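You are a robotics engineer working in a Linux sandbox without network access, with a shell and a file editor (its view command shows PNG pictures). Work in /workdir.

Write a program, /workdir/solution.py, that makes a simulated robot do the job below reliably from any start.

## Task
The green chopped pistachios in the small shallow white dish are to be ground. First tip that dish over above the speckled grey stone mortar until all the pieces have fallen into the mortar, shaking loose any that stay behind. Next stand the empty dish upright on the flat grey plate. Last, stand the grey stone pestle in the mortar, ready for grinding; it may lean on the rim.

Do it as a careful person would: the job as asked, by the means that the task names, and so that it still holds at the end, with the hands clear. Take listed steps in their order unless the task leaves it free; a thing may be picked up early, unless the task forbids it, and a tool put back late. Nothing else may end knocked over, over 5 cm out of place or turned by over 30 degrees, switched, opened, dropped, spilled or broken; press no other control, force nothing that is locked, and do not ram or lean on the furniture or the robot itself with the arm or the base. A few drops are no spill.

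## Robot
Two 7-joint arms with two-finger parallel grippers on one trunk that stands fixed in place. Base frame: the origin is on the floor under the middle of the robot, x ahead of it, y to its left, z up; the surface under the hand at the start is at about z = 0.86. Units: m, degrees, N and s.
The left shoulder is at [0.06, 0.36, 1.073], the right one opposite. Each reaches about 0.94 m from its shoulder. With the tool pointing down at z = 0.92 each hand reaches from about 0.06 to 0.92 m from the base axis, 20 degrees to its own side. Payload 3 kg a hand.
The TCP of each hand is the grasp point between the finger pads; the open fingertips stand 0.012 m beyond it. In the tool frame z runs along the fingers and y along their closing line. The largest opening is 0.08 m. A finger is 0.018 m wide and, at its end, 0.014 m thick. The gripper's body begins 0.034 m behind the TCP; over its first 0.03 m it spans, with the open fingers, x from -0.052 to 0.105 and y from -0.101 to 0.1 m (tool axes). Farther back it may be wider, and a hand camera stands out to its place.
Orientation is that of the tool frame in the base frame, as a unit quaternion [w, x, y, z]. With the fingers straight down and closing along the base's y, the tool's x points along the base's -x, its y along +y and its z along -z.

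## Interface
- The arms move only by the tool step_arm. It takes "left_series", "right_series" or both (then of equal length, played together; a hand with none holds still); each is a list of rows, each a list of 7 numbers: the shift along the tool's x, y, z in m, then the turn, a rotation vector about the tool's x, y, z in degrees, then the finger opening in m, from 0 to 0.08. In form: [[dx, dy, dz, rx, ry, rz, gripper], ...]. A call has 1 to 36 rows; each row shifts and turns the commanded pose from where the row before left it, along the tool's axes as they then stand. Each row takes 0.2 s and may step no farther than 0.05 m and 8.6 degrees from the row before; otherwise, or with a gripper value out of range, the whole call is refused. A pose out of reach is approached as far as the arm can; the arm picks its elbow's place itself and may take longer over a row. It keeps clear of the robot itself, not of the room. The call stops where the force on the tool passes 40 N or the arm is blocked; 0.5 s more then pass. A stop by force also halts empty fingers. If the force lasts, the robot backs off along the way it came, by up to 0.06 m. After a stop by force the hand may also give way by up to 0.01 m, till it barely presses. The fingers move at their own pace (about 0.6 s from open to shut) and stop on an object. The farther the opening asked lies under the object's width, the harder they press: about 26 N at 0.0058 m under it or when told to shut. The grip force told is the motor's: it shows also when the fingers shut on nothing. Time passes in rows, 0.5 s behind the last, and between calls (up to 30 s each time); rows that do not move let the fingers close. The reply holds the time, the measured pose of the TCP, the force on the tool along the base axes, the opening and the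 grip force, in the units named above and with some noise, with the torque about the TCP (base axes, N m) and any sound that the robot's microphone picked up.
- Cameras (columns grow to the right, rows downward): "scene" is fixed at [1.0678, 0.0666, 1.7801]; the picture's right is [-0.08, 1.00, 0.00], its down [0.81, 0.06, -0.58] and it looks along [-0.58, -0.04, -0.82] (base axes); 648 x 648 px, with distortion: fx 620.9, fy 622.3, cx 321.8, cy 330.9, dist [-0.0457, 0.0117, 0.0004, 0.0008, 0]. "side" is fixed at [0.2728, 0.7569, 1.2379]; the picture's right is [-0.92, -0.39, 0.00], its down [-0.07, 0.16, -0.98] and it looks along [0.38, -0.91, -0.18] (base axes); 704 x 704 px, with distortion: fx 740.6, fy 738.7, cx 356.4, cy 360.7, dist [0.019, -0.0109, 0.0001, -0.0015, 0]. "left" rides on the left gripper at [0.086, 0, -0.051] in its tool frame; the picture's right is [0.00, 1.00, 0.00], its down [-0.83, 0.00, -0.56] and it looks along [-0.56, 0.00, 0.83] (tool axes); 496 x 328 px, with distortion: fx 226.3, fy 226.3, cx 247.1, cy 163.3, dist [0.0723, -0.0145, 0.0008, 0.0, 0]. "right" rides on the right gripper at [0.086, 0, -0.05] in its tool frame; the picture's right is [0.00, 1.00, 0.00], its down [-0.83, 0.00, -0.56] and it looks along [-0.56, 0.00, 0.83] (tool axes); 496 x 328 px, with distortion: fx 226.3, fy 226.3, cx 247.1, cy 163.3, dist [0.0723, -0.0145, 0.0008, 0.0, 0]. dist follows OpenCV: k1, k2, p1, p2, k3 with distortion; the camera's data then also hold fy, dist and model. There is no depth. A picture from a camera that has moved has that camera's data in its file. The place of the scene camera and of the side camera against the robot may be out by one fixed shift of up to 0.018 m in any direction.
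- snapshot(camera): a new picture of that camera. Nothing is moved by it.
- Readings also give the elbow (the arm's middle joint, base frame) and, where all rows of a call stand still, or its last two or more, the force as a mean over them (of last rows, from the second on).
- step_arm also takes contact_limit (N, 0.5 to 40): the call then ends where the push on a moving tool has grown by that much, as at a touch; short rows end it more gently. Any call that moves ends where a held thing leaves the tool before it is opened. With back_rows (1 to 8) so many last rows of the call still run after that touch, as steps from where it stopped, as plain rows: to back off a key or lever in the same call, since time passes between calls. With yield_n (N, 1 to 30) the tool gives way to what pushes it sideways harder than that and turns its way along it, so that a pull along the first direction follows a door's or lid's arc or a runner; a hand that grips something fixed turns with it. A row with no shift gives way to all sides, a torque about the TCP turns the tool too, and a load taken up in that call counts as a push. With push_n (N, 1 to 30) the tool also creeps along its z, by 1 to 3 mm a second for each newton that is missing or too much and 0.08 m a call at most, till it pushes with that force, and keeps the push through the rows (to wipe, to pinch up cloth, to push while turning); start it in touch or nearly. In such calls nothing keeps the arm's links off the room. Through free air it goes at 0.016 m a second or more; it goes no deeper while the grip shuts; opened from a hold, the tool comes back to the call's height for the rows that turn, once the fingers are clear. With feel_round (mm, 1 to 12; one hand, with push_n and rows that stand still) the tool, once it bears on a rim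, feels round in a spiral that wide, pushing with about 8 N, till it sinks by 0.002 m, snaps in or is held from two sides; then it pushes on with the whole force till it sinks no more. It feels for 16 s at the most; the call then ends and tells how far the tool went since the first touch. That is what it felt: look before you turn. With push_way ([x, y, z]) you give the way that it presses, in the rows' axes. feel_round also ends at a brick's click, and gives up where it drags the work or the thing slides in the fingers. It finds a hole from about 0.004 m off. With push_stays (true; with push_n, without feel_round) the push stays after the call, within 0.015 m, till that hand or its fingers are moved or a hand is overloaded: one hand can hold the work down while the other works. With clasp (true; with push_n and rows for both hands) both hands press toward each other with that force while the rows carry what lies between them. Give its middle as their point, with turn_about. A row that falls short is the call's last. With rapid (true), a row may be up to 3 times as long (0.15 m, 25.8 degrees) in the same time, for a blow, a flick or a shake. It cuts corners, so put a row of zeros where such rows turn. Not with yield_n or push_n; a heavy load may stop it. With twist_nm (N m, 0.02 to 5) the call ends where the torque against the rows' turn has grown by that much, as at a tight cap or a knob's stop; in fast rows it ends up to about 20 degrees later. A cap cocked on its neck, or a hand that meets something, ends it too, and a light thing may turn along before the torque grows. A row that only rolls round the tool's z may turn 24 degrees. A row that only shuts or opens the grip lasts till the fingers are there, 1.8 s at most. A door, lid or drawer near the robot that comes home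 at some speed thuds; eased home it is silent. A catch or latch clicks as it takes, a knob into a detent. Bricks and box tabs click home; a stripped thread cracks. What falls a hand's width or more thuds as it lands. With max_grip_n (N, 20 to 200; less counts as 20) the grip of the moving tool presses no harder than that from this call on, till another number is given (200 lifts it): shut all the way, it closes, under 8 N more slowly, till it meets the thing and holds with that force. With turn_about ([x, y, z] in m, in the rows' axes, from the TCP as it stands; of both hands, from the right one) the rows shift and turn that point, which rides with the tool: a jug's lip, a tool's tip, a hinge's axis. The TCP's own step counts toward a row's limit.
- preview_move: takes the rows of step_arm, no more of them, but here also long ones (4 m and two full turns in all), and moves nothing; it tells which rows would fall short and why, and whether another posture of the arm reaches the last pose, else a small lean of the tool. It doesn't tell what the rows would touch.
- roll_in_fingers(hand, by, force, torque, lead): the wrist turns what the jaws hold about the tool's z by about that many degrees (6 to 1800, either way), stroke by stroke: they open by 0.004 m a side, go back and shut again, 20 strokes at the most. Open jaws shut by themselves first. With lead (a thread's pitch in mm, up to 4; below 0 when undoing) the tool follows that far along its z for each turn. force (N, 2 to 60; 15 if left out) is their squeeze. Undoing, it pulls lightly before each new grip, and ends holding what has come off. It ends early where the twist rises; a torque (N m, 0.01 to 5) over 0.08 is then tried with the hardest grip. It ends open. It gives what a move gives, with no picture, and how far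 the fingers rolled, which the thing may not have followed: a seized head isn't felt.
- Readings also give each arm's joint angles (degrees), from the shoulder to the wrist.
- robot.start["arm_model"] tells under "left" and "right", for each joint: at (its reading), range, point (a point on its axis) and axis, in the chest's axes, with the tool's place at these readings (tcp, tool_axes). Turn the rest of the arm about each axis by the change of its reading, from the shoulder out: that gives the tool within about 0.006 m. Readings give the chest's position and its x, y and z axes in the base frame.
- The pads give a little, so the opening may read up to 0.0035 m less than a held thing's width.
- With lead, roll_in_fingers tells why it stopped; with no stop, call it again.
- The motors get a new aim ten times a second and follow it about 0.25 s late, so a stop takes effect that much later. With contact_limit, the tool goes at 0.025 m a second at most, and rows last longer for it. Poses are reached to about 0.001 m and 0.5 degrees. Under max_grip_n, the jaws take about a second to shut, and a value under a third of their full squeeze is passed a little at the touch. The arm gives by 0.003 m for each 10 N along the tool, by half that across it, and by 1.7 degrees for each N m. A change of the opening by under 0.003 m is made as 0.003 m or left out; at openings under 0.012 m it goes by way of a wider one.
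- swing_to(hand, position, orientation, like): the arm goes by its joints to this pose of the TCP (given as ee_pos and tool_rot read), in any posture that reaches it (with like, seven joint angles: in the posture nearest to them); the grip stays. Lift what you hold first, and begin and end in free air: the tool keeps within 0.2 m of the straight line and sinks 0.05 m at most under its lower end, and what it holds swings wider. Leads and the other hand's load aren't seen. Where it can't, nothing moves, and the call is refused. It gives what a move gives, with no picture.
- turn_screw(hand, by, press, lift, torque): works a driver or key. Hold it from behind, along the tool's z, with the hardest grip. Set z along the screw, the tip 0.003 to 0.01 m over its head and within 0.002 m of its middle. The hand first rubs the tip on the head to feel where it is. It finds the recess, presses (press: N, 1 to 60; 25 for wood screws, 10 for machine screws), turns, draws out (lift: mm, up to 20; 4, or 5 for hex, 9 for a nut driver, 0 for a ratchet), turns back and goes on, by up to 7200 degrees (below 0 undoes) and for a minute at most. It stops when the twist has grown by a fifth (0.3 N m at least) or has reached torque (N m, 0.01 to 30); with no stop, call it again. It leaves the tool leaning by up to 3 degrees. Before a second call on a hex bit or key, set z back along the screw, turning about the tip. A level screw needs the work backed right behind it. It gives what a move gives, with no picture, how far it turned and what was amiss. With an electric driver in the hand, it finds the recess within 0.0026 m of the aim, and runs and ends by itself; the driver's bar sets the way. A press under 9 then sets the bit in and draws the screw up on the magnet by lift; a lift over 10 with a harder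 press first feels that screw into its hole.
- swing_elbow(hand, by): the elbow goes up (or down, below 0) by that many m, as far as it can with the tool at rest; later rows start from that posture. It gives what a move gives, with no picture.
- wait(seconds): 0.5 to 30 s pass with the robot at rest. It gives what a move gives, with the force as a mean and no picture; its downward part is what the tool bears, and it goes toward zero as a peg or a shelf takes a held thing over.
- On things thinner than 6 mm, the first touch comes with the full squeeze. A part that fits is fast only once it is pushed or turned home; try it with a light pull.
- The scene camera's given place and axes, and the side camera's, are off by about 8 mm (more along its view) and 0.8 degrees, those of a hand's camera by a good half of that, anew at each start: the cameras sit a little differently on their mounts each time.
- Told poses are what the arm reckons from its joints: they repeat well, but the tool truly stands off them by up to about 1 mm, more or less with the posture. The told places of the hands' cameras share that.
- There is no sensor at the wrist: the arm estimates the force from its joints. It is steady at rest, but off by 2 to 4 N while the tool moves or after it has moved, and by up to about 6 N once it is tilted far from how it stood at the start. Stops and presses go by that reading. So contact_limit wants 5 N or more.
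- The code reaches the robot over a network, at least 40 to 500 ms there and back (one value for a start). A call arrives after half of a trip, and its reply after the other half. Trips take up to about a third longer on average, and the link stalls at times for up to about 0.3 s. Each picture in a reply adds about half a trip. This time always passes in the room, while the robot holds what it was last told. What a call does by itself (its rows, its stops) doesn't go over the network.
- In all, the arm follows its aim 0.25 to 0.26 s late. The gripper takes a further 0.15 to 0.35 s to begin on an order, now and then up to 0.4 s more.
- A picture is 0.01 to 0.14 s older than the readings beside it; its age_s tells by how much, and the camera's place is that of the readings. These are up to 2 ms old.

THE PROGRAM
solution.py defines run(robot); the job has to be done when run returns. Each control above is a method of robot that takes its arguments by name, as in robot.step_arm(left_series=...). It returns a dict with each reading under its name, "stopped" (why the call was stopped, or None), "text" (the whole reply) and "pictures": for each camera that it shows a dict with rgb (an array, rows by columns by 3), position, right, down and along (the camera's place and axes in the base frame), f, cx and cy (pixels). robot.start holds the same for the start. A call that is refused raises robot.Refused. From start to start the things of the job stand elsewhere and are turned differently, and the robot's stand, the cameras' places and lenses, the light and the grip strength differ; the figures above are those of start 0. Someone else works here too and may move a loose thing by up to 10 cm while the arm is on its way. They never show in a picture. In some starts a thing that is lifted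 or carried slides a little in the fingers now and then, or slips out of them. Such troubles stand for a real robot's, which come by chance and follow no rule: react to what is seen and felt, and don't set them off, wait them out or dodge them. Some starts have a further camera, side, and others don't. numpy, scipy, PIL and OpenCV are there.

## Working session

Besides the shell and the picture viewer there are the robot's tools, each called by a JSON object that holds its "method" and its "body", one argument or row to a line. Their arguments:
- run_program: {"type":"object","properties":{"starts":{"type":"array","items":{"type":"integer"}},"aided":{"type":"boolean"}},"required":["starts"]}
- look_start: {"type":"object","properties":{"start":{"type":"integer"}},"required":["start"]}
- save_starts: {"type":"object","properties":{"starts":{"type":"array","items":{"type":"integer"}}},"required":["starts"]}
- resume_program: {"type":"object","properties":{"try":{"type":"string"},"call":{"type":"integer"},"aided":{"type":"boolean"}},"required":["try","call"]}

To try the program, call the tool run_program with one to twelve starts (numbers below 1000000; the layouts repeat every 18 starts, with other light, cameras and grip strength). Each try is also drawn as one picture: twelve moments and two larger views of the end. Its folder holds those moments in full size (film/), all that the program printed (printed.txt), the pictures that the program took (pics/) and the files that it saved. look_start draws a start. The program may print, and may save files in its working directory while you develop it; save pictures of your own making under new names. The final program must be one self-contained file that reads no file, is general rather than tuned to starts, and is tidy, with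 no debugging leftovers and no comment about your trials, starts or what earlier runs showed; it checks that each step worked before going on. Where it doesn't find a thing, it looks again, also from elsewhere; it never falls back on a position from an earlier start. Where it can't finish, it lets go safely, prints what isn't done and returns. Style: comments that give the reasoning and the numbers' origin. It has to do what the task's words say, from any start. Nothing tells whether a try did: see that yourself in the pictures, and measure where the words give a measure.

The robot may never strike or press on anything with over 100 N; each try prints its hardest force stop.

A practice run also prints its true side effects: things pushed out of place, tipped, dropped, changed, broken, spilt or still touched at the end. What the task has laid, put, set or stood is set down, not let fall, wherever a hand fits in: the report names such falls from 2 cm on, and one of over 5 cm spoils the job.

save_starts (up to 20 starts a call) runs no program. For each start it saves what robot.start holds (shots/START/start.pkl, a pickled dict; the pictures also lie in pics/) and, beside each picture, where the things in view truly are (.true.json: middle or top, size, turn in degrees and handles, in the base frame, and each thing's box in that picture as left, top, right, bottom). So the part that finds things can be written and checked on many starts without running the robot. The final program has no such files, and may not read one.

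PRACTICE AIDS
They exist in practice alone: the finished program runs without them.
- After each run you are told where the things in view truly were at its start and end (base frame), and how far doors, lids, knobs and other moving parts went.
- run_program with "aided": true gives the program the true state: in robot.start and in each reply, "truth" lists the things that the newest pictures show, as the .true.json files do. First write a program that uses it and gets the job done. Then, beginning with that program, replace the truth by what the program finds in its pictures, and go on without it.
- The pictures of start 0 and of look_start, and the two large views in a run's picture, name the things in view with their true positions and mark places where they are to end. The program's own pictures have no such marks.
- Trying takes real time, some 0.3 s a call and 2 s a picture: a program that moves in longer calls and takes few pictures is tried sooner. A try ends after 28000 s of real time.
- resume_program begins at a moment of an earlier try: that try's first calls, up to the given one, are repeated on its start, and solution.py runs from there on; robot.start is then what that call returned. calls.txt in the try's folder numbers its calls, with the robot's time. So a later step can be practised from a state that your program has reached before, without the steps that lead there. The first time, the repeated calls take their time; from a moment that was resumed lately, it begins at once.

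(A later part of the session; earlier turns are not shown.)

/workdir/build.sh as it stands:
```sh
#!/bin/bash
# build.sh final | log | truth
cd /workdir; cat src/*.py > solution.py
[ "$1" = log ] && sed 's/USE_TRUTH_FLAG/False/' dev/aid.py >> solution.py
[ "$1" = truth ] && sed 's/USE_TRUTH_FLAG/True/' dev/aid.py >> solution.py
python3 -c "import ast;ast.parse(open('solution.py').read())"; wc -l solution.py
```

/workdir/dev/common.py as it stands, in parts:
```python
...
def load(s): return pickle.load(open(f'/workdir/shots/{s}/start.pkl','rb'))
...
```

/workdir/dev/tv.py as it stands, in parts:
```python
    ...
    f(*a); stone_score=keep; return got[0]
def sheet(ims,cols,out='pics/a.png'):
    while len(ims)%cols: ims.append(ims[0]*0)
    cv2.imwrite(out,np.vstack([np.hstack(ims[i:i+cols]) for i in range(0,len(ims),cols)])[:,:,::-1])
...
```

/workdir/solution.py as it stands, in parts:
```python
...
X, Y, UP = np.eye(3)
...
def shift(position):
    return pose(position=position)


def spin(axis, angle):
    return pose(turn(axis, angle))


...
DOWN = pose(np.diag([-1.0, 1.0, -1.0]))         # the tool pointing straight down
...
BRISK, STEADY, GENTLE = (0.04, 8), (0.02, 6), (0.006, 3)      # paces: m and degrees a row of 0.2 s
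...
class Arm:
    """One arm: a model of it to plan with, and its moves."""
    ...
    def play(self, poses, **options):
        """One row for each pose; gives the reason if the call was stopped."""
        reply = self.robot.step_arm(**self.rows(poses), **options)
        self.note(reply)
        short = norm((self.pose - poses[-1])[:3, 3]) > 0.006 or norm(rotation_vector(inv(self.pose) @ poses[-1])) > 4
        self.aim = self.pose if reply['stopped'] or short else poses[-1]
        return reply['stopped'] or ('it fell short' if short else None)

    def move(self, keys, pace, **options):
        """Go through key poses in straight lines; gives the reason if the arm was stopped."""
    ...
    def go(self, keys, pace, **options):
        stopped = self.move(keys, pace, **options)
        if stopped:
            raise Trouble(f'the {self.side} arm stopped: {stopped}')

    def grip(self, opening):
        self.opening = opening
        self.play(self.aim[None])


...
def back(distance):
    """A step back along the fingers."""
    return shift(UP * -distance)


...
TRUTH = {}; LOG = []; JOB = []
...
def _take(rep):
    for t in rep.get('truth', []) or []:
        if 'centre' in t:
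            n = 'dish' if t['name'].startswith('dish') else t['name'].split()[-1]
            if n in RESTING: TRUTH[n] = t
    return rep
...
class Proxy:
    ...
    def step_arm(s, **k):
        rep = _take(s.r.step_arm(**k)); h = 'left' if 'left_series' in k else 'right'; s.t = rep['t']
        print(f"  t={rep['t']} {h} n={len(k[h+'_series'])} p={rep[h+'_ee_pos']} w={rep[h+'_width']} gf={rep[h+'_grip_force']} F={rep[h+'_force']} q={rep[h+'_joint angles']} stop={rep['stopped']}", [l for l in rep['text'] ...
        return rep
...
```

{"method": "run_program", "body": {
  "starts": [0,3,6],
  "aided": true
}}

```text
start 0: the program ran to its end; ended at 64 s after 34 calls; force stops 0; side effects: pistachio dish was dropped, not set down; picture: runs/007_start0/film.png
truly, at the start (base frame, m): dish of chopped pistachios middle [0.782, 0.055, 0.875], turned 9.0 degrees; mortar middle [0.546, 0.083, 0.905], turned 17.0 degrees; side plate middle [0.545, -0.225, 0.87], turned 159.0 degrees; pestle middle [0.776, 0.217, 0.879], turned 166.0 degrees; mortar top [0.546, 0.083, 0.884], turned 17.0 degrees
truly, at the end (base frame, m): dish of chopped pistachios middle [0.546, 0.083, 0.902], turned 68.0 degrees; mortar middle [0.546, 0.083, 0.905], turned 17.0 degrees; side plate middle [0.545, -0.225, 0.87], turned 159.0 degrees; pestle middle [0.776, 0.217, 0.879], turned 166.0 degrees; mortar top [0.546, 0.083, 0.884], turned 17.0 degrees
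truly, parts that move: utensil drawer slides from 0 (shut) to 340 (open) mm: 0 at the start, 0 to 0 on the way, 0 at the end
 n=7 p=[0.7456, 0.0346, 0.891] w=0.0178 gf=0.1 F=[-0.4, 0.4, -0.5] q=[18.5, 45.9, 12.1, 79.8, -29.2, 49.5, -15.5] stop=None 
  t=18.0 left n=1 p=[0.7459, 0.0347, 0.8914] w=0.0041 gf=25.7 F=[0.1, 0.5, 0.0] q=[18.5, 45.9, 12.1, 79.8, -29.3, 49.5, -15.6] stop=None 
  t=19.9 left n=5 p=[0.7464, 0.0349, 0.9217] w=0.0041 gf=26.0 F=[0.0, 3.4, 0.2] q=[18.2, 43.5, 12.8, 79.4, -28.2, 52.2, -16.8] stop=None 
  t=22.1 left n=6 p=[0.7139, 0.0159, 1.0208] w=0.0041 gf=25.9 F=[3.0, 1.0, -1.3] q=[19.3, 33.5, 14.9, 81.4, -25.5, 60.6, -17.2] stop=None 
    held dish tilt 0 off [-0.7 -0.4  0.3]
  t=28.8 left n=20 p=[0.5195, 0.0375, 1.0174] w=0.0038 gf=26.1 F=[1.2, 1.8, 0.9] q=[24.1, 7.3, 15.6, 117.7, -20.5, 59.6, 20.5] stop=None 
    held dish tilt 0 off [-0.3 -0.1 -0.3]
  t=34.7 left n=19 p=[0.5286, 0.0532, 1.0534] w=0.0038 gf=25.8 F=[0.6, -0.2, -1.1] q=[6.4, 10.4, 12.1, 115.0, 51.8, 77.2, -34.3] stop=None 
    held dish tilt 70 off [-0.2  0.3  0.9]
  t=44.1 left n=36 p=[0.5654, 0.1169, 1.0804] w=0.0024 gf=26.2 F=[-0.3, 0.8, 0.6] q=[-9.1, 31.7, 13.7, 105.4, 77.2, 115.3, -43.3] stop=None 
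  t=45.8 left n=4 p=[0.5691, 0.1243, 1.0848] w=0.0024 gf=26.2 F=[-0.7, 1.1, -0.1] q=[-10.5, 34.1, 14.6, 104.6, 79.7, 118.9, -43.0] stop=None 
  t=48.9 left n=8 p=[0.5698, 0.1233, 1.0845] w=0.0024 gf=25.4 F=[0.3, -0.4, -1.0] q=[-10.8, 34.2, 15.1, 104.5, 79.6, 118.7, -42.9] stop=None 
  t=53.0 left n=26 p=[0.5256, 0.0479, 1.051] w=0.0 gf=20.4 F=[0.4, 0.0, 0.4] q=[7.6, 8.4, 13.6, 116.1, 46.5, 72.1, -30.6] stop=stopped in row 14 (left hand): the held thing left the tool; the commanded pose is now the measured one 
Trying again: the left arm stopped: stopped in row 14 (left hand): the held thing left the tool; the commanded pose is now the measured one.
  t=56.5 left n=9 p=[0.491, 0.0632, 1.2305] w=0.0 gf=20.0 F=[2.7, 1.8, -0.1] q=[11.0, -5.6, 21.6, 100.6, 3.5, 87.0, 32.4] stop=None 
Trying again: no arm has a way there.
Trying again: no arm has a way there.
Trying again: no arm has a way there.
Trying again: no arm has a way there.
Trying again: no arm has a way there.
Giving up: a step went wrong too often.
  t=60.9 left n=9 p=[0.5562, 0.3223, 1.2241] w=0.0 gf=20.6 F=[1.5, -0.6, -0.3] q=[-0.5, -11.4, 4.3, 108.8, 0.9, 82.7, 3.4] stop=None 
  t=64.1 right n=9 p=[0.4821, -0.1934, 1.3197] w=0.0799 gf=0.1 F=[1.6, 0.3, -0.5] q=[8.4, -15.9, 10.6, 98.8, 2.8, 97.0, 19.3] stop=None 
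Not done: the pistachios are not all in the mortar; the dish is not on the plate; the pestle does not stand in the mortar.

start 3: the program ran to its end; ended at 143 s after 94 calls; force stops 0; side effects: none; picture: runs/007_start3/film.png
truly, at the start (base frame, m): dish of chopped pistachios middle [0.85, 0.273, 0.875], turned -162.0 degrees; mortar middle [0.74, 0.001, 0.905], turned -70.0 degrees; side plate middle [0.55, -0.383, 0.87], turned -101.0 degrees; pestle middle [0.555, 0.139, 0.879], turned 59.0 degrees
truly, at the end (base frame, m): dish of chopped pistachios middle [0.529, -0.388, 0.881], turned 115.0 degrees; mortar middle [0.74, 0.001, 0.905], turned -70.0 degrees; side plate middle [0.55, -0.383, 0.87], turned -101.0 degrees; pestle middle [0.728, -0.016, 0.944], turned 62.0 degrees
truly, parts that move: kitchen scale tare button slides from 0 (shut) to 2 (open) mm: -0 at the start, -0 to -0 on the way, -0 at the end
p=None 
  t=104.9 right n=1 p=[0.5277, 0.0938, 1.0131] w=0.0558 gf=0.1 F=[1.0, 0.3, 0.2] q=[25.3, 19.0, 20.3, 104.6, -6.6, 52.1, -9.4] stop=None 
  t=106.7 right n=5 p=[0.5319, 0.1015, 0.9187] w=0.0558 gf=0.1 F=[-1.3, 1.1, 0.4] q=[27.3, 28.0, 18.3, 106.2, -10.7, 41.9, -6.8] stop=None 
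  t=109.1 right n=7 p=[0.5346, 0.1045, 0.8782] w=0.0558 gf=0.1 F=[0.7, -1.0, -0.3] q=[28.3, 32.6, 17.0, 105.5, -12.4, 38.2, -5.8] stop=None 
  t=110.3 right n=1 p=[0.5346, 0.1046, 0.8783] w=0.0267 gf=27.1 F=[-0.8, -2.8, 2.6] q=[28.3, 32.6, 17.1, 105.5, -12.4, 38.2, -5.8] stop=None 
  t=115.7 right n=24 p=[0.5721, 0.1641, 0.974] w=0.027 gf=27.5 F=[-1.2, 1.1, -2.9] q=[31.4, 36.4, 18.1, 83.5, -11.4, 56.5, -6.0] stop=None 
  t=117.9 right n=7 p=[0.5231, 0.0876, 1.0781] w=0.0267 gf=27.1 F=[1.4, 0.6, -3.1] q=[24.9, 14.3, 20.7, 101.2, -4.3, 60.0, -10.8] stop=None 
    held pestle tilt 67 off [ 1.7  2.3 -7.8]
  t=123.7 right n=23 p=[0.7189, -0.0347, 1.0917] w=0.027 gf=26.4 F=[0.8, 1.5, -1.7] q=[15.6, 32.6, 14.3, 71.3, -5.1, 72.0, -31.1] stop=None 
    held pestle tilt 80 off [-5.1 -9.3 -4.6]
  t=125.6 right n=5 p=[0.7201, -0.035, 1.0941] w=0.027 gf=27.1 F=[1.1, 0.5, -4.6] q=[9.7, 25.7, 17.7, 85.8, 4.0, 54.1, -37.0] stop=None 
  t=128.9 right n=11 p=[0.7195, -0.0353, 1.0271] w=0.027 gf=27.3 F=[-0.2, -1.1, -2.4] q=[9.8, 28.6, 17.5, 91.4, 3.8, 45.8, -38.0] stop=None 
  t=131.0 right n=6 p=[0.7198, -0.0353, 1.0022] w=0.027 gf=27.0 F=[0.3, 1.1, -0.8] q=[9.9, 30.2, 17.4, 92.8, 3.6, 42.7, -38.4] stop=stopped in row 6 (right hand): the force on the tool changed by as much as was asked; the commanded pose now lies on the row's line, as far along as the tool got 
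  t=131.9 right n=1 p=[0.7188, -0.0381, 1.0011] w=0.027 gf=26.7 F=[0.1, -0.3, -0.8] q=[8.8, 29.4, 18.2, 94.9, 5.0, 40.0, -39.9] stop=None 
  t=133.1 right n=1 p=[0.7189, -0.038, 1.001] w=0.0558 gf=0.0 F=[0.4, 0.2, 1.2] q=[8.8, 29.5, 18.2, 94.9, 5.0, 40.0, -39.8] stop=None 
  t=134.7 right n=5 p=[0.7107, -0.0532, 1.047] w=0.0558 gf=0.0 F=[0.2, -0.1, -0.5] q=[6.9, 24.1, 18.9, 96.0, 6.4, 44.3, -40.7] stop=None 
  t=135.9 right n=3 p=[0.6879, -0.0636, 1.0966] w=0.0558 gf=0.0 F=[0.7, 1.9, -0.6] q=[5.4, 17.0, 19.7, 98.8, 8.5, 48.5, -41.2] stop=None 
  t=140.6 left n=18 p=[0.5079, 0.2003, 1.2311] w=0.0177 gf=0.1 F=[1.0, -0.8, 1.6] q=[-20.0, -18.7, 33.3, 111.4, 10.3, 84.6, 10.8] stop=None 
  t=143.2 right n=9 p=[0.5747, -0.2204, 1.2374] w=0.0558 gf=0.0 F=[-0.3, 1.8, 1.0] q=[3.1, -5.3, 11.4, 100.3, 1.3, 84.4, 14.6] stop=None 
The job is done.

start 6: the program ran to its end; ended at 59 s after 27 calls; force stops 0; side effects: pistachio dish was dropped, not set down; picture: runs/007_start6/film.png
truly, at the start (base frame, m): dish of chopped pistachios middle [0.819, 0.074, 0.875], turned -20.0 degrees; mortar middle [0.638, 0.018, 0.905], turned 175.0 degrees; side plate middle [0.605, -0.3, 0.87], turned -173.0 degrees; pestle middle [0.876, 0.247, 0.879], turned -159.0 degrees; mortar top [0.638, 0.018, 0.884], turned 175.0 degrees
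truly, at the end (base frame, m): dish of chopped pistachios middle [0.636, 0.016, 0.903], turned 87.0 degrees; mortar middle [0.638, 0.018, 0.905], turned 175.0 degrees; side plate middle [0.605, -0.3, 0.87], turned -173.0 degrees; pestle middle [0.876, 0.247, 0.879], turned -159.0 degrees; mortar top [0.638, 0.018, 0.884], turned 175.0 degrees
truly, parts that move: utensil drawer slides from 0 (shut) to 340 (open) mm: 0 at the start, 0 to 0 on the way, 0 at the end; kitchen scale tare button slides from 0 (shut) to 2 (open) mm: -0 at the start, -0 to -0 on the way, -0 at the end
  t=4.2 right n=9 p=[0.5168, -0.1917, 1.1764] w=0.08 gf=0.0 F=[0.2, 2.1, 1.6] q=[18.3, -20.7, -1.6, 128.8, 12.7, 59.9, -48.4] stop=None 
  t=11.1 left n=27 p=[0.7798, 0.1415, 1.0215] w=0.08 gf=0.0 F=[0.1, -0.1, 2.0] q=[-2.7, 35.3, 22.9, 81.8, -2.1, 53.7, -134.2] stop=None 
  t=13.0 left n=1 p=[0.7798, 0.1418, 1.0213] w=0.0177 gf=0.0 F=[0.3, 0.2, 1.7] q=[-2.7, 35.2, 22.9, 81.9, -2.1, 53.5, -134.0] stop=None 
  t=15.9 left n=5 p=[0.7928, 0.1197, 0.9288] w=0.0177 gf=0.1 F=[-0.6, -0.2, 0.6] q=[0.4, 44.9, 21.3, 79.6, -4.9, 46.1, -132.6] stop=None 
  t=19.4 left n=7 p=[0.7979, 0.11, 0.8906] w=0.0177 gf=0.1 F=[1.2, 1.3, 0.8] q=[1.9, 49.6, 20.6, 77.4, -5.9, 43.7, -132.1] stop=None 
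  t=21.0 left n=1 p=[0.798, 0.1103, 0.8911] w=0.0027 gf=38.9 F=[0.9, 0.5, 1.8] q=[1.9, 49.5, 20.6, 77.4, -6.0, 43.7, -132.1] stop=None 
  t=23.0 left n=5 p=[0.7977, 0.11, 0.9216] w=0.0023 gf=39.1 F=[-0.1, 0.2, -1.5] q=[1.5, 47.1, 21.2, 77.0, -5.7, 46.5, -131.8] stop=None 
  t=25.3 left n=6 p=[0.7794, 0.1414, 1.0206] w=0.0023 gf=38.6 F=[-0.4, -0.5, -0.1] q=[-3.5, 35.4, 23.9, 81.9, -2.9, 53.6, -133.6] stop=None 
    held dish tilt 3 off [ 0.   0.4 -8.6]
  t=34.4 left n=29 p=[0.6241, -0.033, 1.0164] w=0.0015 gf=38.7 F=[-2.0, 2.0, -0.4] q=[41.1, 31.8, -3.3, 80.8, -13.3, 74.6, 27.5] stop=None 
    held dish tilt 6 off [  0.2   0.1 -13.4]
  t=39.6 left n=19 p=[0.6245, -0.0317, 1.0463] w=0.0 gf=30.3 F=[1.1, 1.6, -0.1] q=[18.6, 22.4, 10.7, 96.8, 34.8, 57.6, -4.8] stop=stopped in row 15 (left hand): the held thing left the tool; the commanded pose is now the measured one 
Trying again: the left arm stopped: stopped in row 15 (left hand): the held thing left the tool; the commanded pose is now the measured one.
  t=44.9 left n=18 p=[0.6133, 0.262, 1.2722] w=0.0 gf=30.0 F=[-0.6, 0.2, -1.0] q=[11.0, 1.8, -1.0, 86.7, 0.1, 91.5, 10.0] stop=None 
  t=50.1 right n=18 p=[0.6171, -0.0067, 1.2343] w=0.08 gf=0.0 F=[-1.2, 2.0, -0.3] q=[28.1, 9.0, 7.8, 87.7, -13.0, 69.0, -141.1] stop=None 
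Trying again: no arm has a way there.
Trying again: no arm has a way there.
Trying again: no arm has a way there.
Trying again: no arm has a way there.
Trying again: no arm has a way there.
Giving up: a step went wrong too often.
  t=59.1 right n=27 p=[0.481, -0.2337, 1.286] w=0.08 gf=0.1 F=[0.5, 2.1, -0.1] q=[18.4, -20.1, -1.3, 108.3, -0.5, 91.5, 17.3] stop=None 
Not done: the pistachios are not all in the mortar; the dish is not on the plate; the pestle does not stand in the mortar.
```

```bash
cd /workdir; cat > dev/lm.py <<'EOF'
# lm.py run [indices] : montage of logged pictures
import sys,pickle,cv2,numpy as np
L=pickle.load(open(f'runs/{sys.argv[1]}/log.pkl','rb')); idx=list(map(int,sys.argv[2:])) or range(len(L)); ims=[]
for i in idx:
    e=L[i]; im=e['picture']['rgb'].copy(); cs,_=cv2.findContours(1-e['clear'],cv2.RETR_LIST,cv2.CHAIN_APPROX_NONE); cv2.drawContours(im,cs,-1,(255,0,255),1)
    cv2.putText(im,f"{i} {e['side']} t{e['t']} {e['tag'][:40]}",(3,14),0,.45,(255,255,0),1); ims.append(im)
C=4 if len(ims)>9 else 3 if len(ims)>4 else 2
while len(ims)%C: ims.append(ims[0]*0)
cv2.imwrite('pics/a.png',np.vstack([np.hstack(ims[i:i+C]) for i in range(0,len(ims),C)])[:,:,::-1])
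EOF
python3 dev/lm.py 007_start0; cat runs/007_start3/printed.txt | cut -c1-150 | head -70
```

```text
  t=3.6 right n=9 p=[0.6195, -0.2088, 1.1757] w=0.08 gf=0.1 F=[0.6, -0.2, -0.1] q=[11.0, -4.0, 0.7, 111.3, 14.3, 61.7, -53.8] stop=None 
  t=6.3 left n=10 p=[0.7904, 0.2096, 1.0146] w=0.08 gf=0.1 F=[0.6, -0.7, 0.6] q=[9.0, 29.4, 5.8, 91.3, -25.9, 43.4, 12.7] stop=None 
  t=8.0 left n=1 p=[0.7902, 0.2097, 1.0146] w=0.0183 gf=0.1 F=[0.5, -0.7, 0.7] q=[9.0, 29.3, 5.8, 91.4, -25.9, 43.3, 12.7] stop=None 
  t=9.8 left n=5 p=[0.8245, 0.2258, 0.928] w=0.0183 gf=0.1 F=[1.2, 0.4, 0.5] q=[8.6, 41.2, 3.8, 84.9, -27.3, 37.4, 13.1] stop=None 
  t=12.2 left n=7 p=[0.8394, 0.2336, 0.8918] w=0.0183 gf=0.1 F=[0.5, -1.6, 0.6] q=[8.3, 46.9, 3.0, 80.5, -27.5, 35.8, 12.7] stop=None 
  t=13.8 left n=1 p=[0.8392, 0.2336, 0.8914] w=0.004 gf=27.6 F=[0.4, -1.7, 0.6] q=[8.3, 46.9, 3.1, 80.6, -27.4, 35.8, 12.7] stop=None 
  t=15.4 left n=5 p=[0.8394, 0.233, 0.9215] w=0.004 gf=27.0 F=[0.4, -1.0, -1.2] q=[8.0, 44.3, 3.7, 80.7, -26.5, 38.3, 11.5] stop=None 
  t=17.3 left n=6 p=[0.7899, 0.21, 1.0145] w=0.004 gf=26.9 F=[0.7, -0.3, -0.1] q=[9.5, 29.2, 5.1, 91.6, -25.4, 43.1, 12.4] stop=None 
    held dish tilt 1 off [ 0.6 -0.9  0.7]
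  t=20.3 right n=9 p=[0.7399, -0.2411, 1.1762] w=0.08 gf=0.1 F=[-0.1, 0.4, 0.6] q=[5.2, 24.0, 0.0, 71.6, 17.0, 83.0, -86.6] stop=None 
  t=25.2 left n=20 p=[0.7265, -0.0497, 1.0158] w=0.004 gf=27.0 F=[1.0, 0.5, -1.4] q=[30.7, 40.5, 7.1, 71.3, -29.5, 59.6, 31.5] stop=None 
    held dish tilt 1 off [ 0.9 -0.1  0.4]
  t=30.0 left n=19 p=[0.73, -0.0329, 1.0525] w=0.004 gf=27.0 F=[1.5, -2.1, 1.4] q=[-15.3, 43.8, 52.2, 90.1, 28.6, 33.6, -7.6] stop=None 
    held dish tilt 69 off [1.3 0.7 0.8]
  t=38.2 left n=36 p=[0.7493, 0.0384, 1.0785] w=0.004 gf=26.9 F=[3.5, -0.1, 2.6] q=[-36.6, 74.0, 75.8, 89.6, 53.3, 46.8, -31.1] stop=None 
  t=39.6 left n=4 p=[0.752, 0.0461, 1.0839] w=0.004 gf=27.2 F=[2.8, -0.9, 2.3] q=[-37.3, 77.5, 77.3, 88.8, 55.2, 49.2, -32.1] stop=None 
  t=42.2 left n=8 p=[0.7521, 0.0465, 1.0835] w=0.0034 gf=27.3 F=[2.9, -2.0, 2.6] q=[-37.6, 78.0, 77.7, 89.0, 54.5, 48.8, -31.8] stop=None 
  t=48.4 left n=26 p=[0.726, -0.0499, 1.0155] w=0.0034 gf=26.6 F=[0.3, -1.0, -1.0] q=[30.9, 40.5, 7.0, 71.4, -30.0, 59.6, 31.4] stop=None 
    held dish tilt 3 off [ 3.2 -1.   0.3]
  t=51.4 right n=9 p=[0.6354, -0.5317, 1.1054] w=0.08 gf=0.0 F=[0.9, 0.8, 2.2] q=[-15.2, 16.7, -5.9, 89.7, 12.5, 87.4, -143.2] stop=None 
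  t=58.0 left n=29 p=[0.4576, -0.3819, 1.0188] w=0.0028 gf=26.6 F=[1.0, -0.1, 0.1] q=[46.5, 51.0, 27.3, 60.6, -32.6, 50.8, -16.3] stop=None 
    held dish tilt 5 off [ 0.2 -3.8 -0.6]
  t=59.9 left n=5 p=[0.4877, -0.3823, 0.9236] w=0.0028 gf=26.8 F=[0.0, -0.7, 0.5] q=[47.1, 60.7, 24.3, 56.6, -34.1, 44.3, -17.3] stop=None 
    held dish tilt 5 off [-0.1 -3.6 -0.8]
  t=62.1 left n=5 p=[0.4875, -0.3823, 0.8989] w=0.0028 gf=26.4 F=[2.1, 0.7, 3.5] q=[47.5, 62.7, 23.3, 56.4, -34.7, 42.4, -16.7] stop=None 
  t=63.1 left n=1 p=[0.4874, -0.382, 0.8966] w=0.0177 gf=0.1 F=[2.1, -0.1, 1.4] q=[47.4, 63.0, 23.6, 56.2, -34.4, 42.6, -16.9] stop=None 
  t=64.7 left n=5 p=[0.4741, -0.366, 0.9417] w=0.0177 gf=0.2 F=[1.0, -0.5, -0.3] q=[43.6, 54.2, 26.8, 66.6, -36.2, 42.5, -14.3] stop=None 
  t=66.3 left n=5 p=[0.4554, -0.333, 1.018] w=0.0177 gf=0.2 F=[1.6, -0.8, 0.0] q=[38.8, 40.9, 29.9, 79.0, -33.3, 43.8, -14.2] stop=None 
  t=71.6 left n=18 p=[0.7403, 0.244, 1.1749] w=0.0177 gf=0.0 F=[0.6, -1.5, 0.8] q=[-21.1, 27.9, 36.2, 72.0, 0.9, 81.5, -79.3] stop=None 
  t=76.3 right n=19 p=[0.5288, 0.0976, 1.0125] w=0.08 gf=0.1 F=[-0.3, 1.0, 1.3] q=[25.5, 19.6, 20.4, 103.9, -6.7, 51.9, -9.1] stop=None 
  t=77.5 right n=1 p=[0.5288, 0.0975, 1.0127] w=0.0561 gf=0.0 F=[-0.5, 1.1, 1.4] q=[25.5, 19.6, 20.4, 104.0, -6.7, 51.9, -9.2] stop=None 
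  t=79.3 right n=5 p=[0.534, 0.1063, 0.9177] w=0.0561 gf=0.0 F=[-0.6, 0.4, -0.4] q=[27.5, 28.8, 18.3, 105.2, -10.7, 41.9, -6.7] stop=None 
  t=81.7 right n=7 p=[0.5366, 0.1095, 0.8788] w=0.0561 gf=0.0 F=[-0.8, -0.2, 1.4] q=[28.5, 33.1, 17.1, 104.6, -12.3, 38.2, -5.7] stop=None 
  t=83.0 right n=1 p=[0.5368, 0.1094, 0.8786] w=0.0267 gf=26.6 F=[-1.5, -0.2, 2.2] q=[28.5, 33.2, 17.1, 104.6, -12.3, 38.2, -5.8] stop=None 
  t=85.1 right n=24 p=[0.5415, 0.1164, 0.9217] w=0.0 gf=20.3 F=[-0.3, -0.1, 0.5] q=[28.1, 30.4, 18.2, 101.9, -10.9, 43.6, -6.4] stop=stopped in row 9 
Trying again: the right arm stopped: stopped in row 9 (right hand): the held thing left the tool; the commanded pose is now the measured one.
  t=86.1 right n=1 p=[0.5414, 0.1165, 0.9214] w=0.0149 gf=0.0 F=[-0.4, 0.0, 0.5] q=[28.1, 30.4, 18.2, 101.9, -10.9, 43.6, -6.4] stop=None 
  t=87.8 right n=5 p=[0.5359, 0.1079, 1.0195] w=0.0149 gf=0.0 F=[1.0, -0.2, -1.2] q=[26.2, 21.3, 20.3, 100.4, -7.2, 53.8, -8.7] stop=None 
  t=92.4 right n=19 p=[0.5752, -0.2202, 1.2375] w=0.0149 gf=0.2 F=[0.1, 1.5, -0.7] q=[9.3, -4.8, 5.5, 99.6, 0.7, 85.1, 14.4] stop=None 
  t=95.1 left n=9 p=[0.5906, 0.1958, 1.2266] w=0.0177 gf=0.0 F=[1.6, -1.1, -0.1] q=[-17.3, -4.2, 39.1, 101.4, -15.6, 79.5, -95.9] stop=None 
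  t=98.6 left n=9 p=[0.741, 0.2434, 1.1744] w=0.0177 gf=0.0 F=[1.1, -1.6, 0.9] q=[-19.6, 27.8, 34.3, 71.5, 1.7, 81.9, -79.4] stop=None 
  t=103.2 right n=19 p=[0.5274, 0.0938, 1.0133] w=0.0149 gf=0.1 F=[0.1, 1.2, 0.1] q=[25.4, 19.0, 20.3, 104.6, -6.6, 52.1, -9.4] stop=None 
  t=104.9 right n=1 p=[0.5277, 0.0938, 1.0131] w=0.0558 gf=0.1 F=[1.0, 0.3, 0.2] q=[25.3, 19.0, 20.3, 104.6, -6.6, 52.1, -9.4] stop=None 
  t=106.7 right n=5 p=[0.5319, 0.1015, 0.9187] w=0.0558 gf=0.1 F=[-1.3, 1.1, 0.4] q=[27.3, 28.0, 18.3, 106.2, -10.7, 41.9, -6.8] stop=None 
  t=109.1 right n=7 p=[0.5346, 0.1045, 0.8782] w=0.0558 gf=0.1 F=[0.7, -1.0, -0.3] q=[28.3, 32.6, 17.0, 105.5, -12.4, 38.2, -5.8] stop=None 
  t=110.3 right n=1 p=[0.5346, 0.1046, 0.8783] w=0.0267 gf=27.1 F=[-0.8, -2.8, 2.6] q=[28.3, 32.6, 17.1, 105.5, -12.4, 38.2, -5.8] stop=None 
  t=115.7 right n=24 p=[0.5721, 0.1641, 0.974] w=0.027 gf=27.5 F=[-1.2, 1.1, -2.9] q=[31.4, 36.4, 18.1, 83.5, -11.4, 56.5, -6.0] stop=None 
  t=117.9 right n=7 p=[0.5231, 0.0876, 1.0781] w=0.0267 gf=27.1 F=[1.4, 0.6, -3.1] q=[24.9, 14.3, 20.7, 101.2, -4.3, 60.0, -10.8] stop=None 
    held pestle tilt 67 off [ 1.7  2.3 -7.8]
  t=123.7 right n=23 p=[0.7189, -0.0347, 1.0917] w=0.027 gf=26.4 F=[0.8, 1.5, -1.7] q=[15.6, 32.6, 14.3, 71.3, -5.1, 72.0, -31.1] stop=None 
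    held pestle tilt 80 off [-5.1 -9.3 -4.6]
  t=125.6 right n=5 p=[0.7201, -0.035, 1.0941] w=0.027 gf=27.1 F=[1.1, 0.5, -4.6] q=[9.7, 25.7, 17.7, 85.8, 4.0, 54.1, -37.0] stop=None 
  t=128.9 right n=11 p=[0.7195, -0.0353, 1.0271] w=0.027 gf=27.3 F=[-0.2, -1.1, -2.4] q=[9.8, 28.6, 17.5, 91.4, 3.8, 45.8, -38.0] stop=None 
  t=131.0 right n=6 p=[0.7198, -0.0353, 1.0022] w=0.027 gf=27.0 F=[0.3, 1.1, -0.8] q=[9.9, 30.2, 17.4, 92.8, 3.6, 42.7, -38.4] stop=stopped in row 6 (
  t=131.9 right n=1 p=[0.7188, -0.0381, 1.0011] w=0.027 gf=26.7 F=[0.1, -0.3, -0.8] q=[8.8, 29.4, 18.2, 94.9, 5.0, 40.0, -39.9] stop=None 
  t=133.1 right n=1 p=[0.7189, -0.038, 1.001] w=0.0558 gf=0.0 F=[0.4, 0.2, 1.2] q=[8.8, 29.5, 18.2, 94.9, 5.0, 40.0, -39.8] stop=None 
  t=134.7 right n=5 p=[0.7107, -0.0532, 1.047] w=0.0558 gf=0.0 F=[0.2, -0.1, -0.5] q=[6.9, 24.1, 18.9, 96.0, 6.4, 44.3, -40.7] stop=None 
  t=135.9 right n=3 p=[0.6879, -0.0636, 1.0966] w=0.0558 gf=0.0 F=[0.7, 1.9, -0.6] q=[5.4, 17.0, 19.7, 98.8, 8.5, 48.5, -41.2] stop=None 
  t=140.6 left n=18 p=[0.5079, 0.2003, 1.2311] w=0.0177 gf=0.1 F=[1.0, -0.8, 1.6] q=[-20.0, -18.7, 33.3, 111.4, 10.3, 84.6, 10.8] stop=None 
  t=143.2 right n=9 p=[0.5747, -0.2204, 1.2374] w=0.0558 gf=0.0 F=[-0.3, 1.8, 1.0] q=[3.1, -5.3, 11.4, 100.3, 1.3, 84.4, 14.6] stop=None 
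The job is done.
```

View /workdir/pics/a.png

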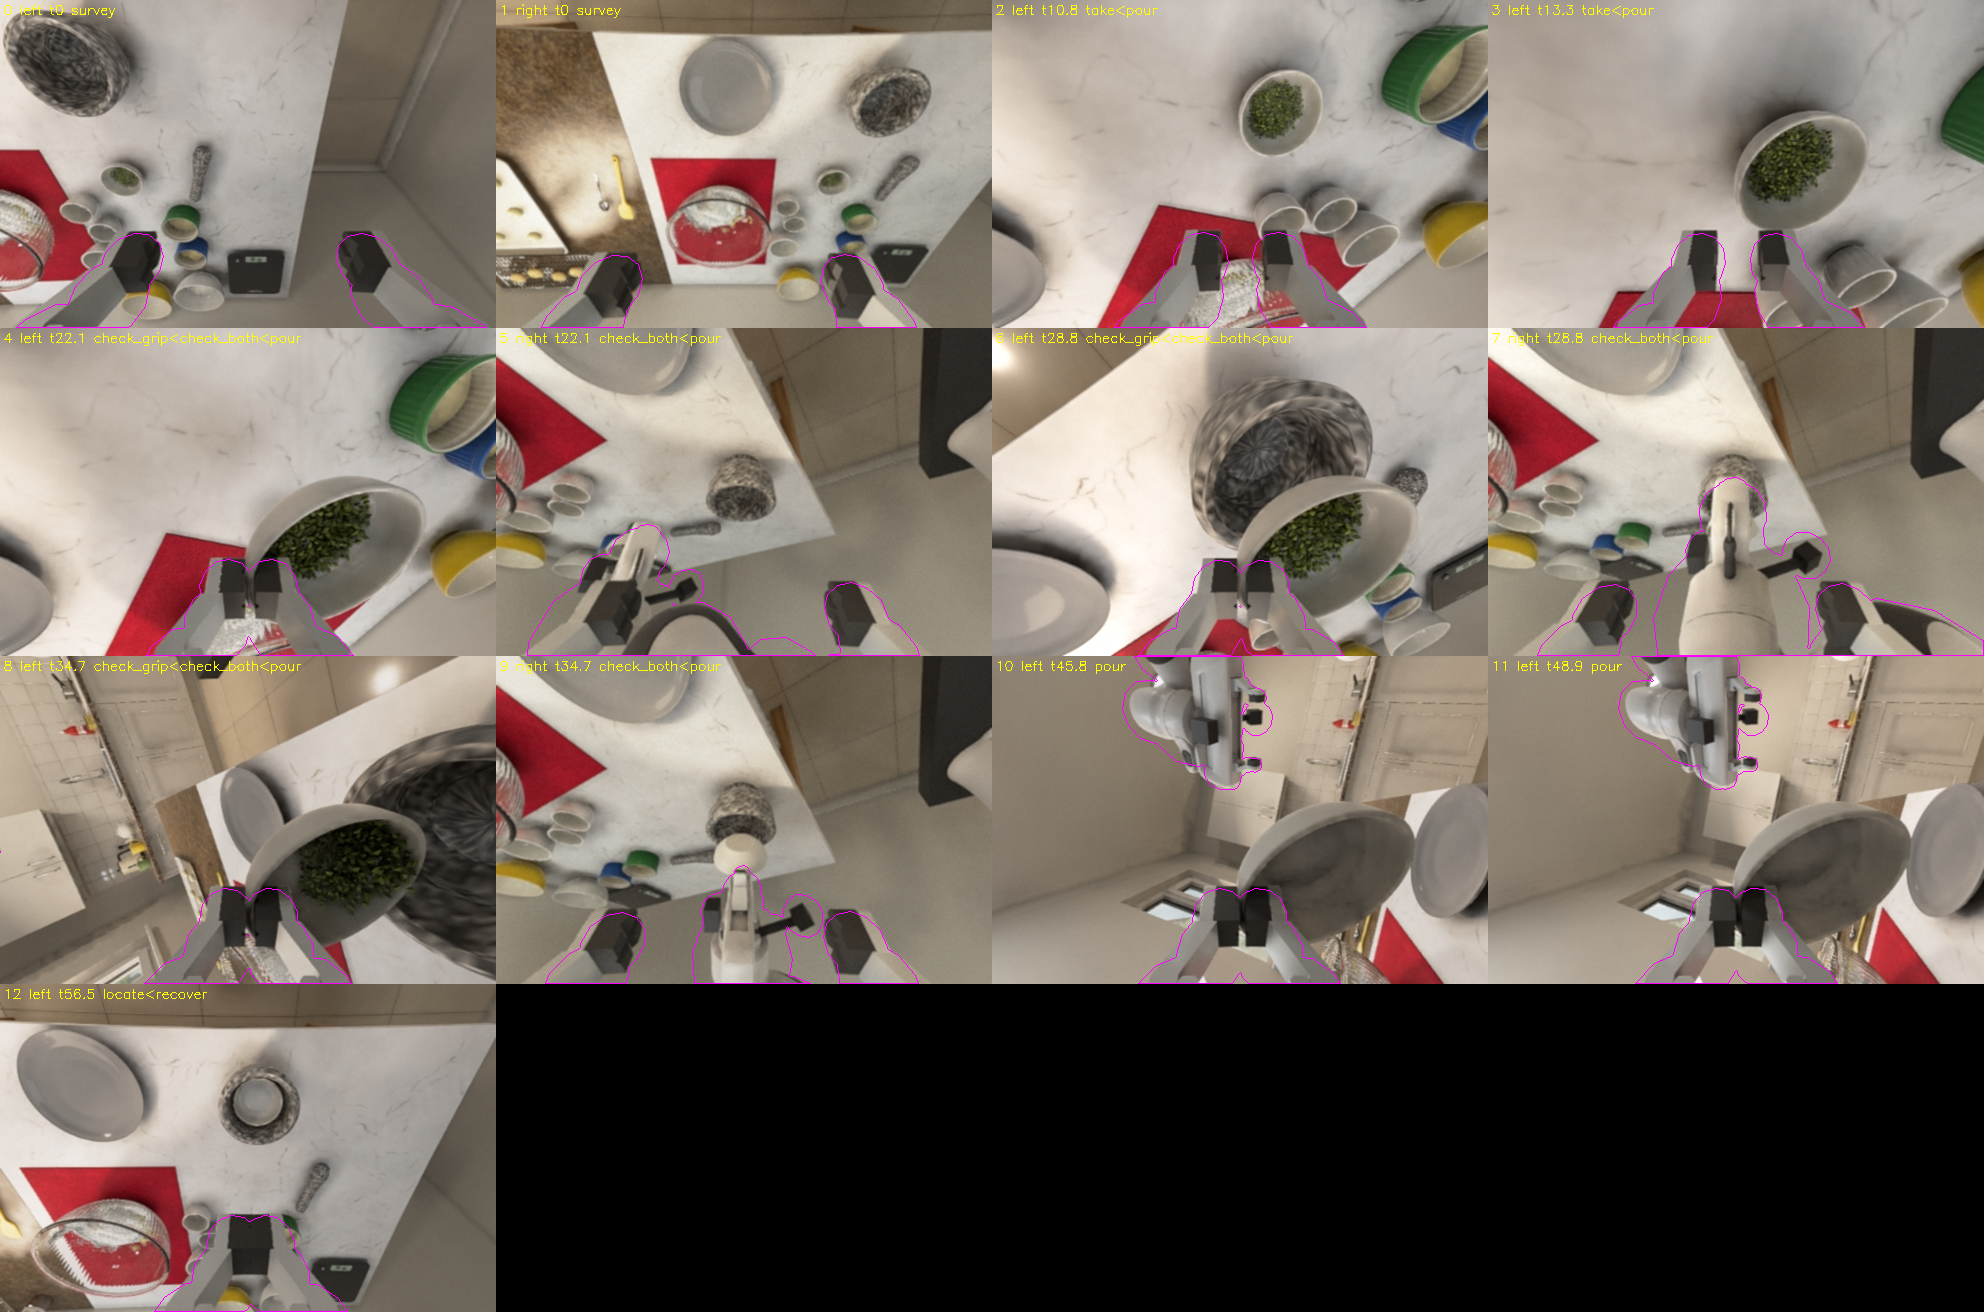

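```bash
cd /workdir; cat > dev/e4.py <<'EOF'
def run(robot):
    robot=Proxy(robot); robot.step_arm=lambda **k:_take(robot.r.step_arm(**k))
    arm=Arm(robot,'left')
    def rel(tag,ref):
        t=TRUTH['dish']; c=(inv(arm.pose)@shift(t['centre']))[:3,3]
        print(f'   {tag}: w={arm.width} tilt={t["tilt"]} d(tool)={np.round(1000*(c-ref),1)}')
    first=True
    for z,lean,F in [(.891,16,200),(.891,16,20),(.888,16,20),(.888,20,20),(.885,20,20),(.885,25,20),(.888,20,200),(.885,22,200),(.891,16,200)]:
        d=shift(np.array(TRUTH['dish']['centre'])+UP*.0145)@spin(UP,-45.)
        r=np.interp(z,[.884,.888,.891],[.0400,.0409,.0413])
        g=d@shift([-r,0,z-.8895])@spin(Y,-lean)@spin(UP,-90)@DOWN
        if first: arm.go(g@back(.13),BRISK); arm.grip(.016); first=False
        print('==',z,lean,F)
        arm.go(g@back(.03),STEADY,max_grip_n=F); arm.go(g,GENTLE); arm.grip(0.)
        ref=(inv(arm.pose)@shift(d[:3,3]-UP*.0145))[:3,3]; rel('shut',ref)
        up=shift(UP*.018)@g
        arm.go(up,GENTLE); rel('lift',ref)
        for k in range(3):
            arm.play(np.array([shift(X*.012*s+UP*.006*abs(s))@up for s in [1,0,-1,0]*3])); rel('move',ref)
        arm.move(shift(UP*.001)@g,GENTLE); arm.grip(.016); arm.go(g@back(.03),STEADY)
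EOF
./build.sh truth; cat dev/e4.py >> solution.py
```

```text
1222 solution.py
```

{"method": "run_program", "body": {
  "starts": [0,6],
  "aided": true
}}

```text
start 0: the program crashed; ended at 173 s after 82 calls; force stops 0; side effects: none; picture: runs/008_start0/film.png
truly, at the start (base frame, m): dish of chopped pistachios middle [0.782, 0.055, 0.875], turned 9.0 degrees; mortar middle [0.546, 0.083, 0.905], turned 17.0 degrees; side plate middle [0.545, -0.225, 0.87], turned 159.0 degrees; pestle middle [0.776, 0.217, 0.879], turned 166.0 degrees; mortar top [0.546, 0.083, 0.884], turned 17.0 degrees
truly, at the end (base frame, m): dish of chopped pistachios middle [0.781, 0.057, 0.875], turned 18.0 degrees; mortar middle [0.546, 0.083, 0.905], turned 17.0 degrees; side plate middle [0.545, -0.225, 0.87], turned 159.0 degrees; pestle middle [0.776, 0.217, 0.879], turned 166.0 degrees; mortar top [0.546, 0.083, 0.884], turned 17.0 degrees; ramekin of semolina middle [0.92, 0.16, 0.883], turned -90.0 degrees; pinch bowl middle [0.863, -0.061, 0.881], turned -90.0 degrees; utensil drawer middle [0.663, 0.01, 0.742], slid to 0.0 (shut 0.0, open 0.34); fluted ramekin middle [0.937, -0.03, 0.879], turned -90.0 degrees; ramekin of gram flour middle [1.04, 0.17, 0.883], turned -90.0 degrees; small bowl middle [1.03, -0.055, 0.888], turned -90.0 degrees; mixing bowl middle [0.9, -0.25, 0.919], turned -90.0 degrees; kitchen scale tare button middle [1.084, 0.295, 0.879], slid to -0.0 (shut 0.0, open 0.002); place mat middle [0.96, -0.266, 0.861], its own corners [[0.72, -0.1, 0.862], [0.72, -0.433, 0.862], [1.2, -0.433, 0.862], [1.2, -0.1, 0.862]], 100% lying open
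truly, parts that move: utensil drawer slides from 0 (shut) to 340 (open) mm: 0 at the start, 0 to 0 on the way, 0 at the end; kitchen scale tare button slides from 0 (shut) to 2 (open) mm: -0 at the start, -0 to -0 on the way, -0 at the end
 move: w=0.0043 tilt=0 d(tool)=[-0.5 -1.5 -1.1]
== 0.891 16 20
   shut: w=0.0043 tilt=1 d(tool)=[-0.  -1.4 -0.4]
   lift: w=0.0043 tilt=1 d(tool)=[-0.3 -0.9 -1. ]
   move: w=0.0043 tilt=0 d(tool)=[-0.  -1.4 -0.2]
   move: w=0.0043 tilt=0 d(tool)=[ 0.2 -1.8 -0.6]
   move: w=0.0043 tilt=0 d(tool)=[-0.3 -1.5 -0.6]
== 0.888 16 20
   shut: w=0.0046 tilt=1 d(tool)=[-0.  -1.4 -0.4]
   lift: w=0.0043 tilt=1 d(tool)=[-0.4 -1.6 -0.5]
   move: w=0.0038 tilt=1 d(tool)=[-0.3 -1.1  0.6]
   move: w=0.0038 tilt=1 d(tool)=[-0.5 -0.9  0.6]
   move: w=0.0038 tilt=1 d(tool)=[-0.3 -1.4  0.3]
== 0.888 20 20
   shut: w=0.0038 tilt=4 d(tool)=[-0.7  0.  -2.1]
   lift: w=0.0038 tilt=4 d(tool)=[-0.5  0.7 -1.1]
   move: w=0.0035 tilt=4 d(tool)=[-0.4  0.1 -1.6]
   move: w=0.0035 tilt=4 d(tool)=[-0.6  0.4 -1.7]
   move: w=0.003 tilt=4 d(tool)=[-0.5  0.5 -0.8]
== 0.885 20 20
   shut: w=0.0084 tilt=0 d(tool)=[0. 0. 0.]
   lift: w=0.0084 tilt=1 d(tool)=[ 0.1  0.3 -0.2]
   move: w=0.0084 tilt=1 d(tool)=[ 0.1 -0.7  0.2]
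   move: w=0.0084 tilt=1 d(tool)=[ 0.1 -0.9  0.7]
   move: w=0.0084 tilt=1 d(tool)=[ 0.5 -0.5  0.3]
== 0.885 25 20
   shut: w=0.0081 tilt=4 d(tool)=[ 0.7  1.1 -0.6]
   lift: w=0.0081 tilt=3 d(tool)=[-0.   1.3 -1. ]
   move: w=0.0081 tilt=4 d(tool)=[ 0.3  1.3 -1.5]
   move: w=0.0081 tilt=4 d(tool)=[ 0.6  1.6 -0.8]
   move: w=0.0027 tilt=8 d(tool)=[-0.9  0.5  2.6]
== 0.888 20 200
   shut: w=0.0027 tilt=5 d(tool)=[ 0.   0.7 -1.9]
   lift: w=0.0027 tilt=4 d(tool)=[-0.4  0.8 -1.3]
   move: w=0.0027 tilt=4 d(tool)=[-0.   0.5 -1.4]
   move: w=0.0027 tilt=4 d(tool)=[ 0.5  0.6 -1.2]
   move: w=0.0027 tilt=4 d(tool)=[ 0.4  0.9 -1.3]
== 0.885 22 200
   shut: w=0.0081 tilt=0 d(tool)=[0. 0. 0.]
   lift: w=0.0081 tilt=0 d(tool)=[ 0.6  0.3 -0.1]
   move: w=0.003 tilt=4 d(tool)=[ 1.8 -0.9 10.7]
   move: w=0.003 tilt=4 d(tool)=[ 2.1 -1.  10.8]
   move: w=0.003 tilt=4 d(tool)=[ 1.7 -0.6 10.3]
Traceback (most recent call last):
  File "solution.py", line 1242, in run
    arm.move(shift(UP*.001)@g,GENTLE); arm.grip(.016); arm.go(g@back(.03),STEADY)
                                                       ~~~~~~^^^^^^^^^^^^^^^^^^^^
  File "solution.py", line 611, in go
    raise Trouble(f'the {self.side} arm stopped: {stopped}')
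<run_path>.Trouble: the left arm stopped: it fell short

start 6: the program ran to its end; ended at 213 s after 92 calls; force stops 0; side effects: none; picture: runs/008_start6/film.png
truly, at the start (base frame, m): dish of chopped pistachios middle [0.819, 0.074, 0.875], turned -20.0 degrees; mortar middle [0.638, 0.018, 0.905], turned 175.0 degrees; side plate middle [0.605, -0.3, 0.87], turned -173.0 degrees; pestle middle [0.876, 0.247, 0.879], turned -159.0 degrees; mortar top [0.638, 0.018, 0.884], turned 175.0 degrees
truly, at the end (base frame, m): dish of chopped pistachios middle [0.836, 0.076, 0.875], turned 14.0 degrees; mortar middle [0.638, 0.018, 0.905], turned 175.0 degrees; side plate middle [0.605, -0.3, 0.87], turned -173.0 degrees; pestle middle [0.876, 0.247, 0.879], turned -159.0 degrees; mortar top [0.638, 0.018, 0.884], turned 175.0 degrees; ramekin of semolina middle [0.97, 0.11, 0.883], turned -90.0 degrees; utensil drawer middle [0.713, -0.04, 0.742], slid to 0.0 (shut 0.0, open 0.34); pinch bowl middle [0.913, -0.111, 0.881], turned -90.0 degrees; fluted ramekin middle [0.987, -0.08, 0.879], turned -90.0 degrees; ramekin of gram flour middle [1.09, 0.12, 0.883], turned -90.0 degrees; small bowl middle [1.08, -0.105, 0.888], turned -90.0 degrees; kitchen scale tare button middle [1.134, 0.245, 0.879], slid to -0.0 (shut 0.0, open 0.002); mixing bowl middle [0.95, -0.3, 0.919], turned -90.0 degrees
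truly, parts that move: utensil drawer slides from 0 (shut) to 340 (open) mm: 0 at the start, 0 to 0 on the way, 0 at the end; kitchen scale tare button slides from 0 (shut) to 2 (open) mm: -0 at the start, -0 to -0 on the way, -0 at the end
== 0.891 16 200
   shut: w=0.0042 tilt=0 d(tool)=[0. 0. 0.]
   lift: w=0.0042 tilt=0 d(tool)=[ 0.8  0.2 -0.2]
   move: w=0.0042 tilt=0 d(tool)=[-0.1  0.  -0.1]
   move: w=0.0042 tilt=0 d(tool)=[ 0.5  0.5 -0.6]
   move: w=0.0042 tilt=0 d(tool)=[ 0.5 -0.1 -0. ]
== 0.891 16 20
   shut: w=0.0044 tilt=1 d(tool)=[0. 0. 0.]
   lift: w=0.0044 tilt=1 d(tool)=[ 0.3 -0.  -0.6]
   move: w=0.0044 tilt=1 d(tool)=[ 0.1  0.  -0.3]
   move: w=0.0044 tilt=1 d(tool)=[ 0.1 -0.3 -0.2]
   move: w=0.0044 tilt=0 d(tool)=[-0.6 -0.3  0.1]
== 0.888 16 20
   shut: w=0.0046 tilt=1 d(tool)=[ 0.7 -0.7 -0.2]
   lift: w=0.0046 tilt=0 d(tool)=[ 0.8 -0.2 -0.7]
   move: w=0.0046 tilt=0 d(tool)=[ 0.1  0.  -0.6]
   move: w=0.0046 tilt=0 d(tool)=[-0.  -0.7 -1. ]
   move: w=0.0042 tilt=1 d(tool)=[-0.1 -0.9  2.7]
== 0.888 20 20
   shut: w=0.004 tilt=4 d(tool)=[ 0.7  1.  -0.7]
   lift: w=0.004 tilt=4 d(tool)=[ 0.2  0.8 -1.3]
   move: w=0.004 tilt=4 d(tool)=[ 0.3  0.1 -1.3]
   move: w=0.004 tilt=4 d(tool)=[ 0.4  0.4 -1.1]
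   move: w=0.004 tilt=4 d(tool)=[ 0.7  0.8 -0.5]
== 0.885 20 20
   shut: w=0.0084 tilt=2 d(tool)=[-0.   1.7 -0.5]
   lift: w=0.0084 tilt=2 d(tool)=[ 0.1  1.4 -0.4]
   move: w=0.0082 tilt=2 d(tool)=[ 0.1  1.6 -0.2]
   move: w=0.0082 tilt=2 d(tool)=[-0.   1.6 -0.2]
   move: w=0.0082 tilt=2 d(tool)=[ 0.5  1.8 -0.5]
== 0.885 25 20
   shut: w=0.0032 tilt=9 d(tool)=[ 2.1  3.6 -2.7]
   lift: w=0.0032 tilt=9 d(tool)=[ 2.   3.6 -2. ]
   move: w=0.0032 tilt=9 d(tool)=[ 1.3  3.1 -2.4]
   move: w=0.0032 tilt=9 d(tool)=[ 1.7  2.9 -2.3]
   move: w=0.0025 tilt=8 d(tool)=[1.2 2.6 4.5]
== 0.888 20 200
   shut: w=0.0082 tilt=0 d(tool)=[ 0.7 -0.7 -0.2]
   lift: w=0.008 tilt=2 d(tool)=[-0.1 -1.4  0.1]
   move: w=0.008 tilt=2 d(tool)=[ 0.6 -1.   0.5]
   move: w=0.008 tilt=2 d(tool)=[ 0.3 -0.6  0.8]
   move: w=0.008 tilt=3 d(tool)=[ 0.6 -0.9  1.3]
== 0.885 22 200
   shut: w=0.0086 tilt=1 d(tool)=[-0.   0.4 -0.9]
   lift: w=0.0086 tilt=3 d(tool)=[ 0.4 -0.9  0.2]
   move: w=0.0086 tilt=3 d(tool)=[ 0.1 -0.6  0.6]
   move: w=0.0086 tilt=4 d(tool)=[ 0.2 -0.8  0.8]
   move: w=0.0078 tilt=0 d(tool)=[0.8 0.6 1.3]
== 0.891 16 200
   shut: w=0.007 tilt=0 d(tool)=[0. 0. 0.]
   lift: w=0.0068 tilt=3 d(tool)=[-0.6 -1.1  2.1]
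   move: w=0.0068 tilt=3 d(tool)=[ 0.  -0.4  1.5]
   move: w=0.0023 tilt=0 d(tool)=[-0.6 -1.5  5.7]
   move: w=0.0023 tilt=0 d(tool)=[-0.9 -1.6  6.6]
```

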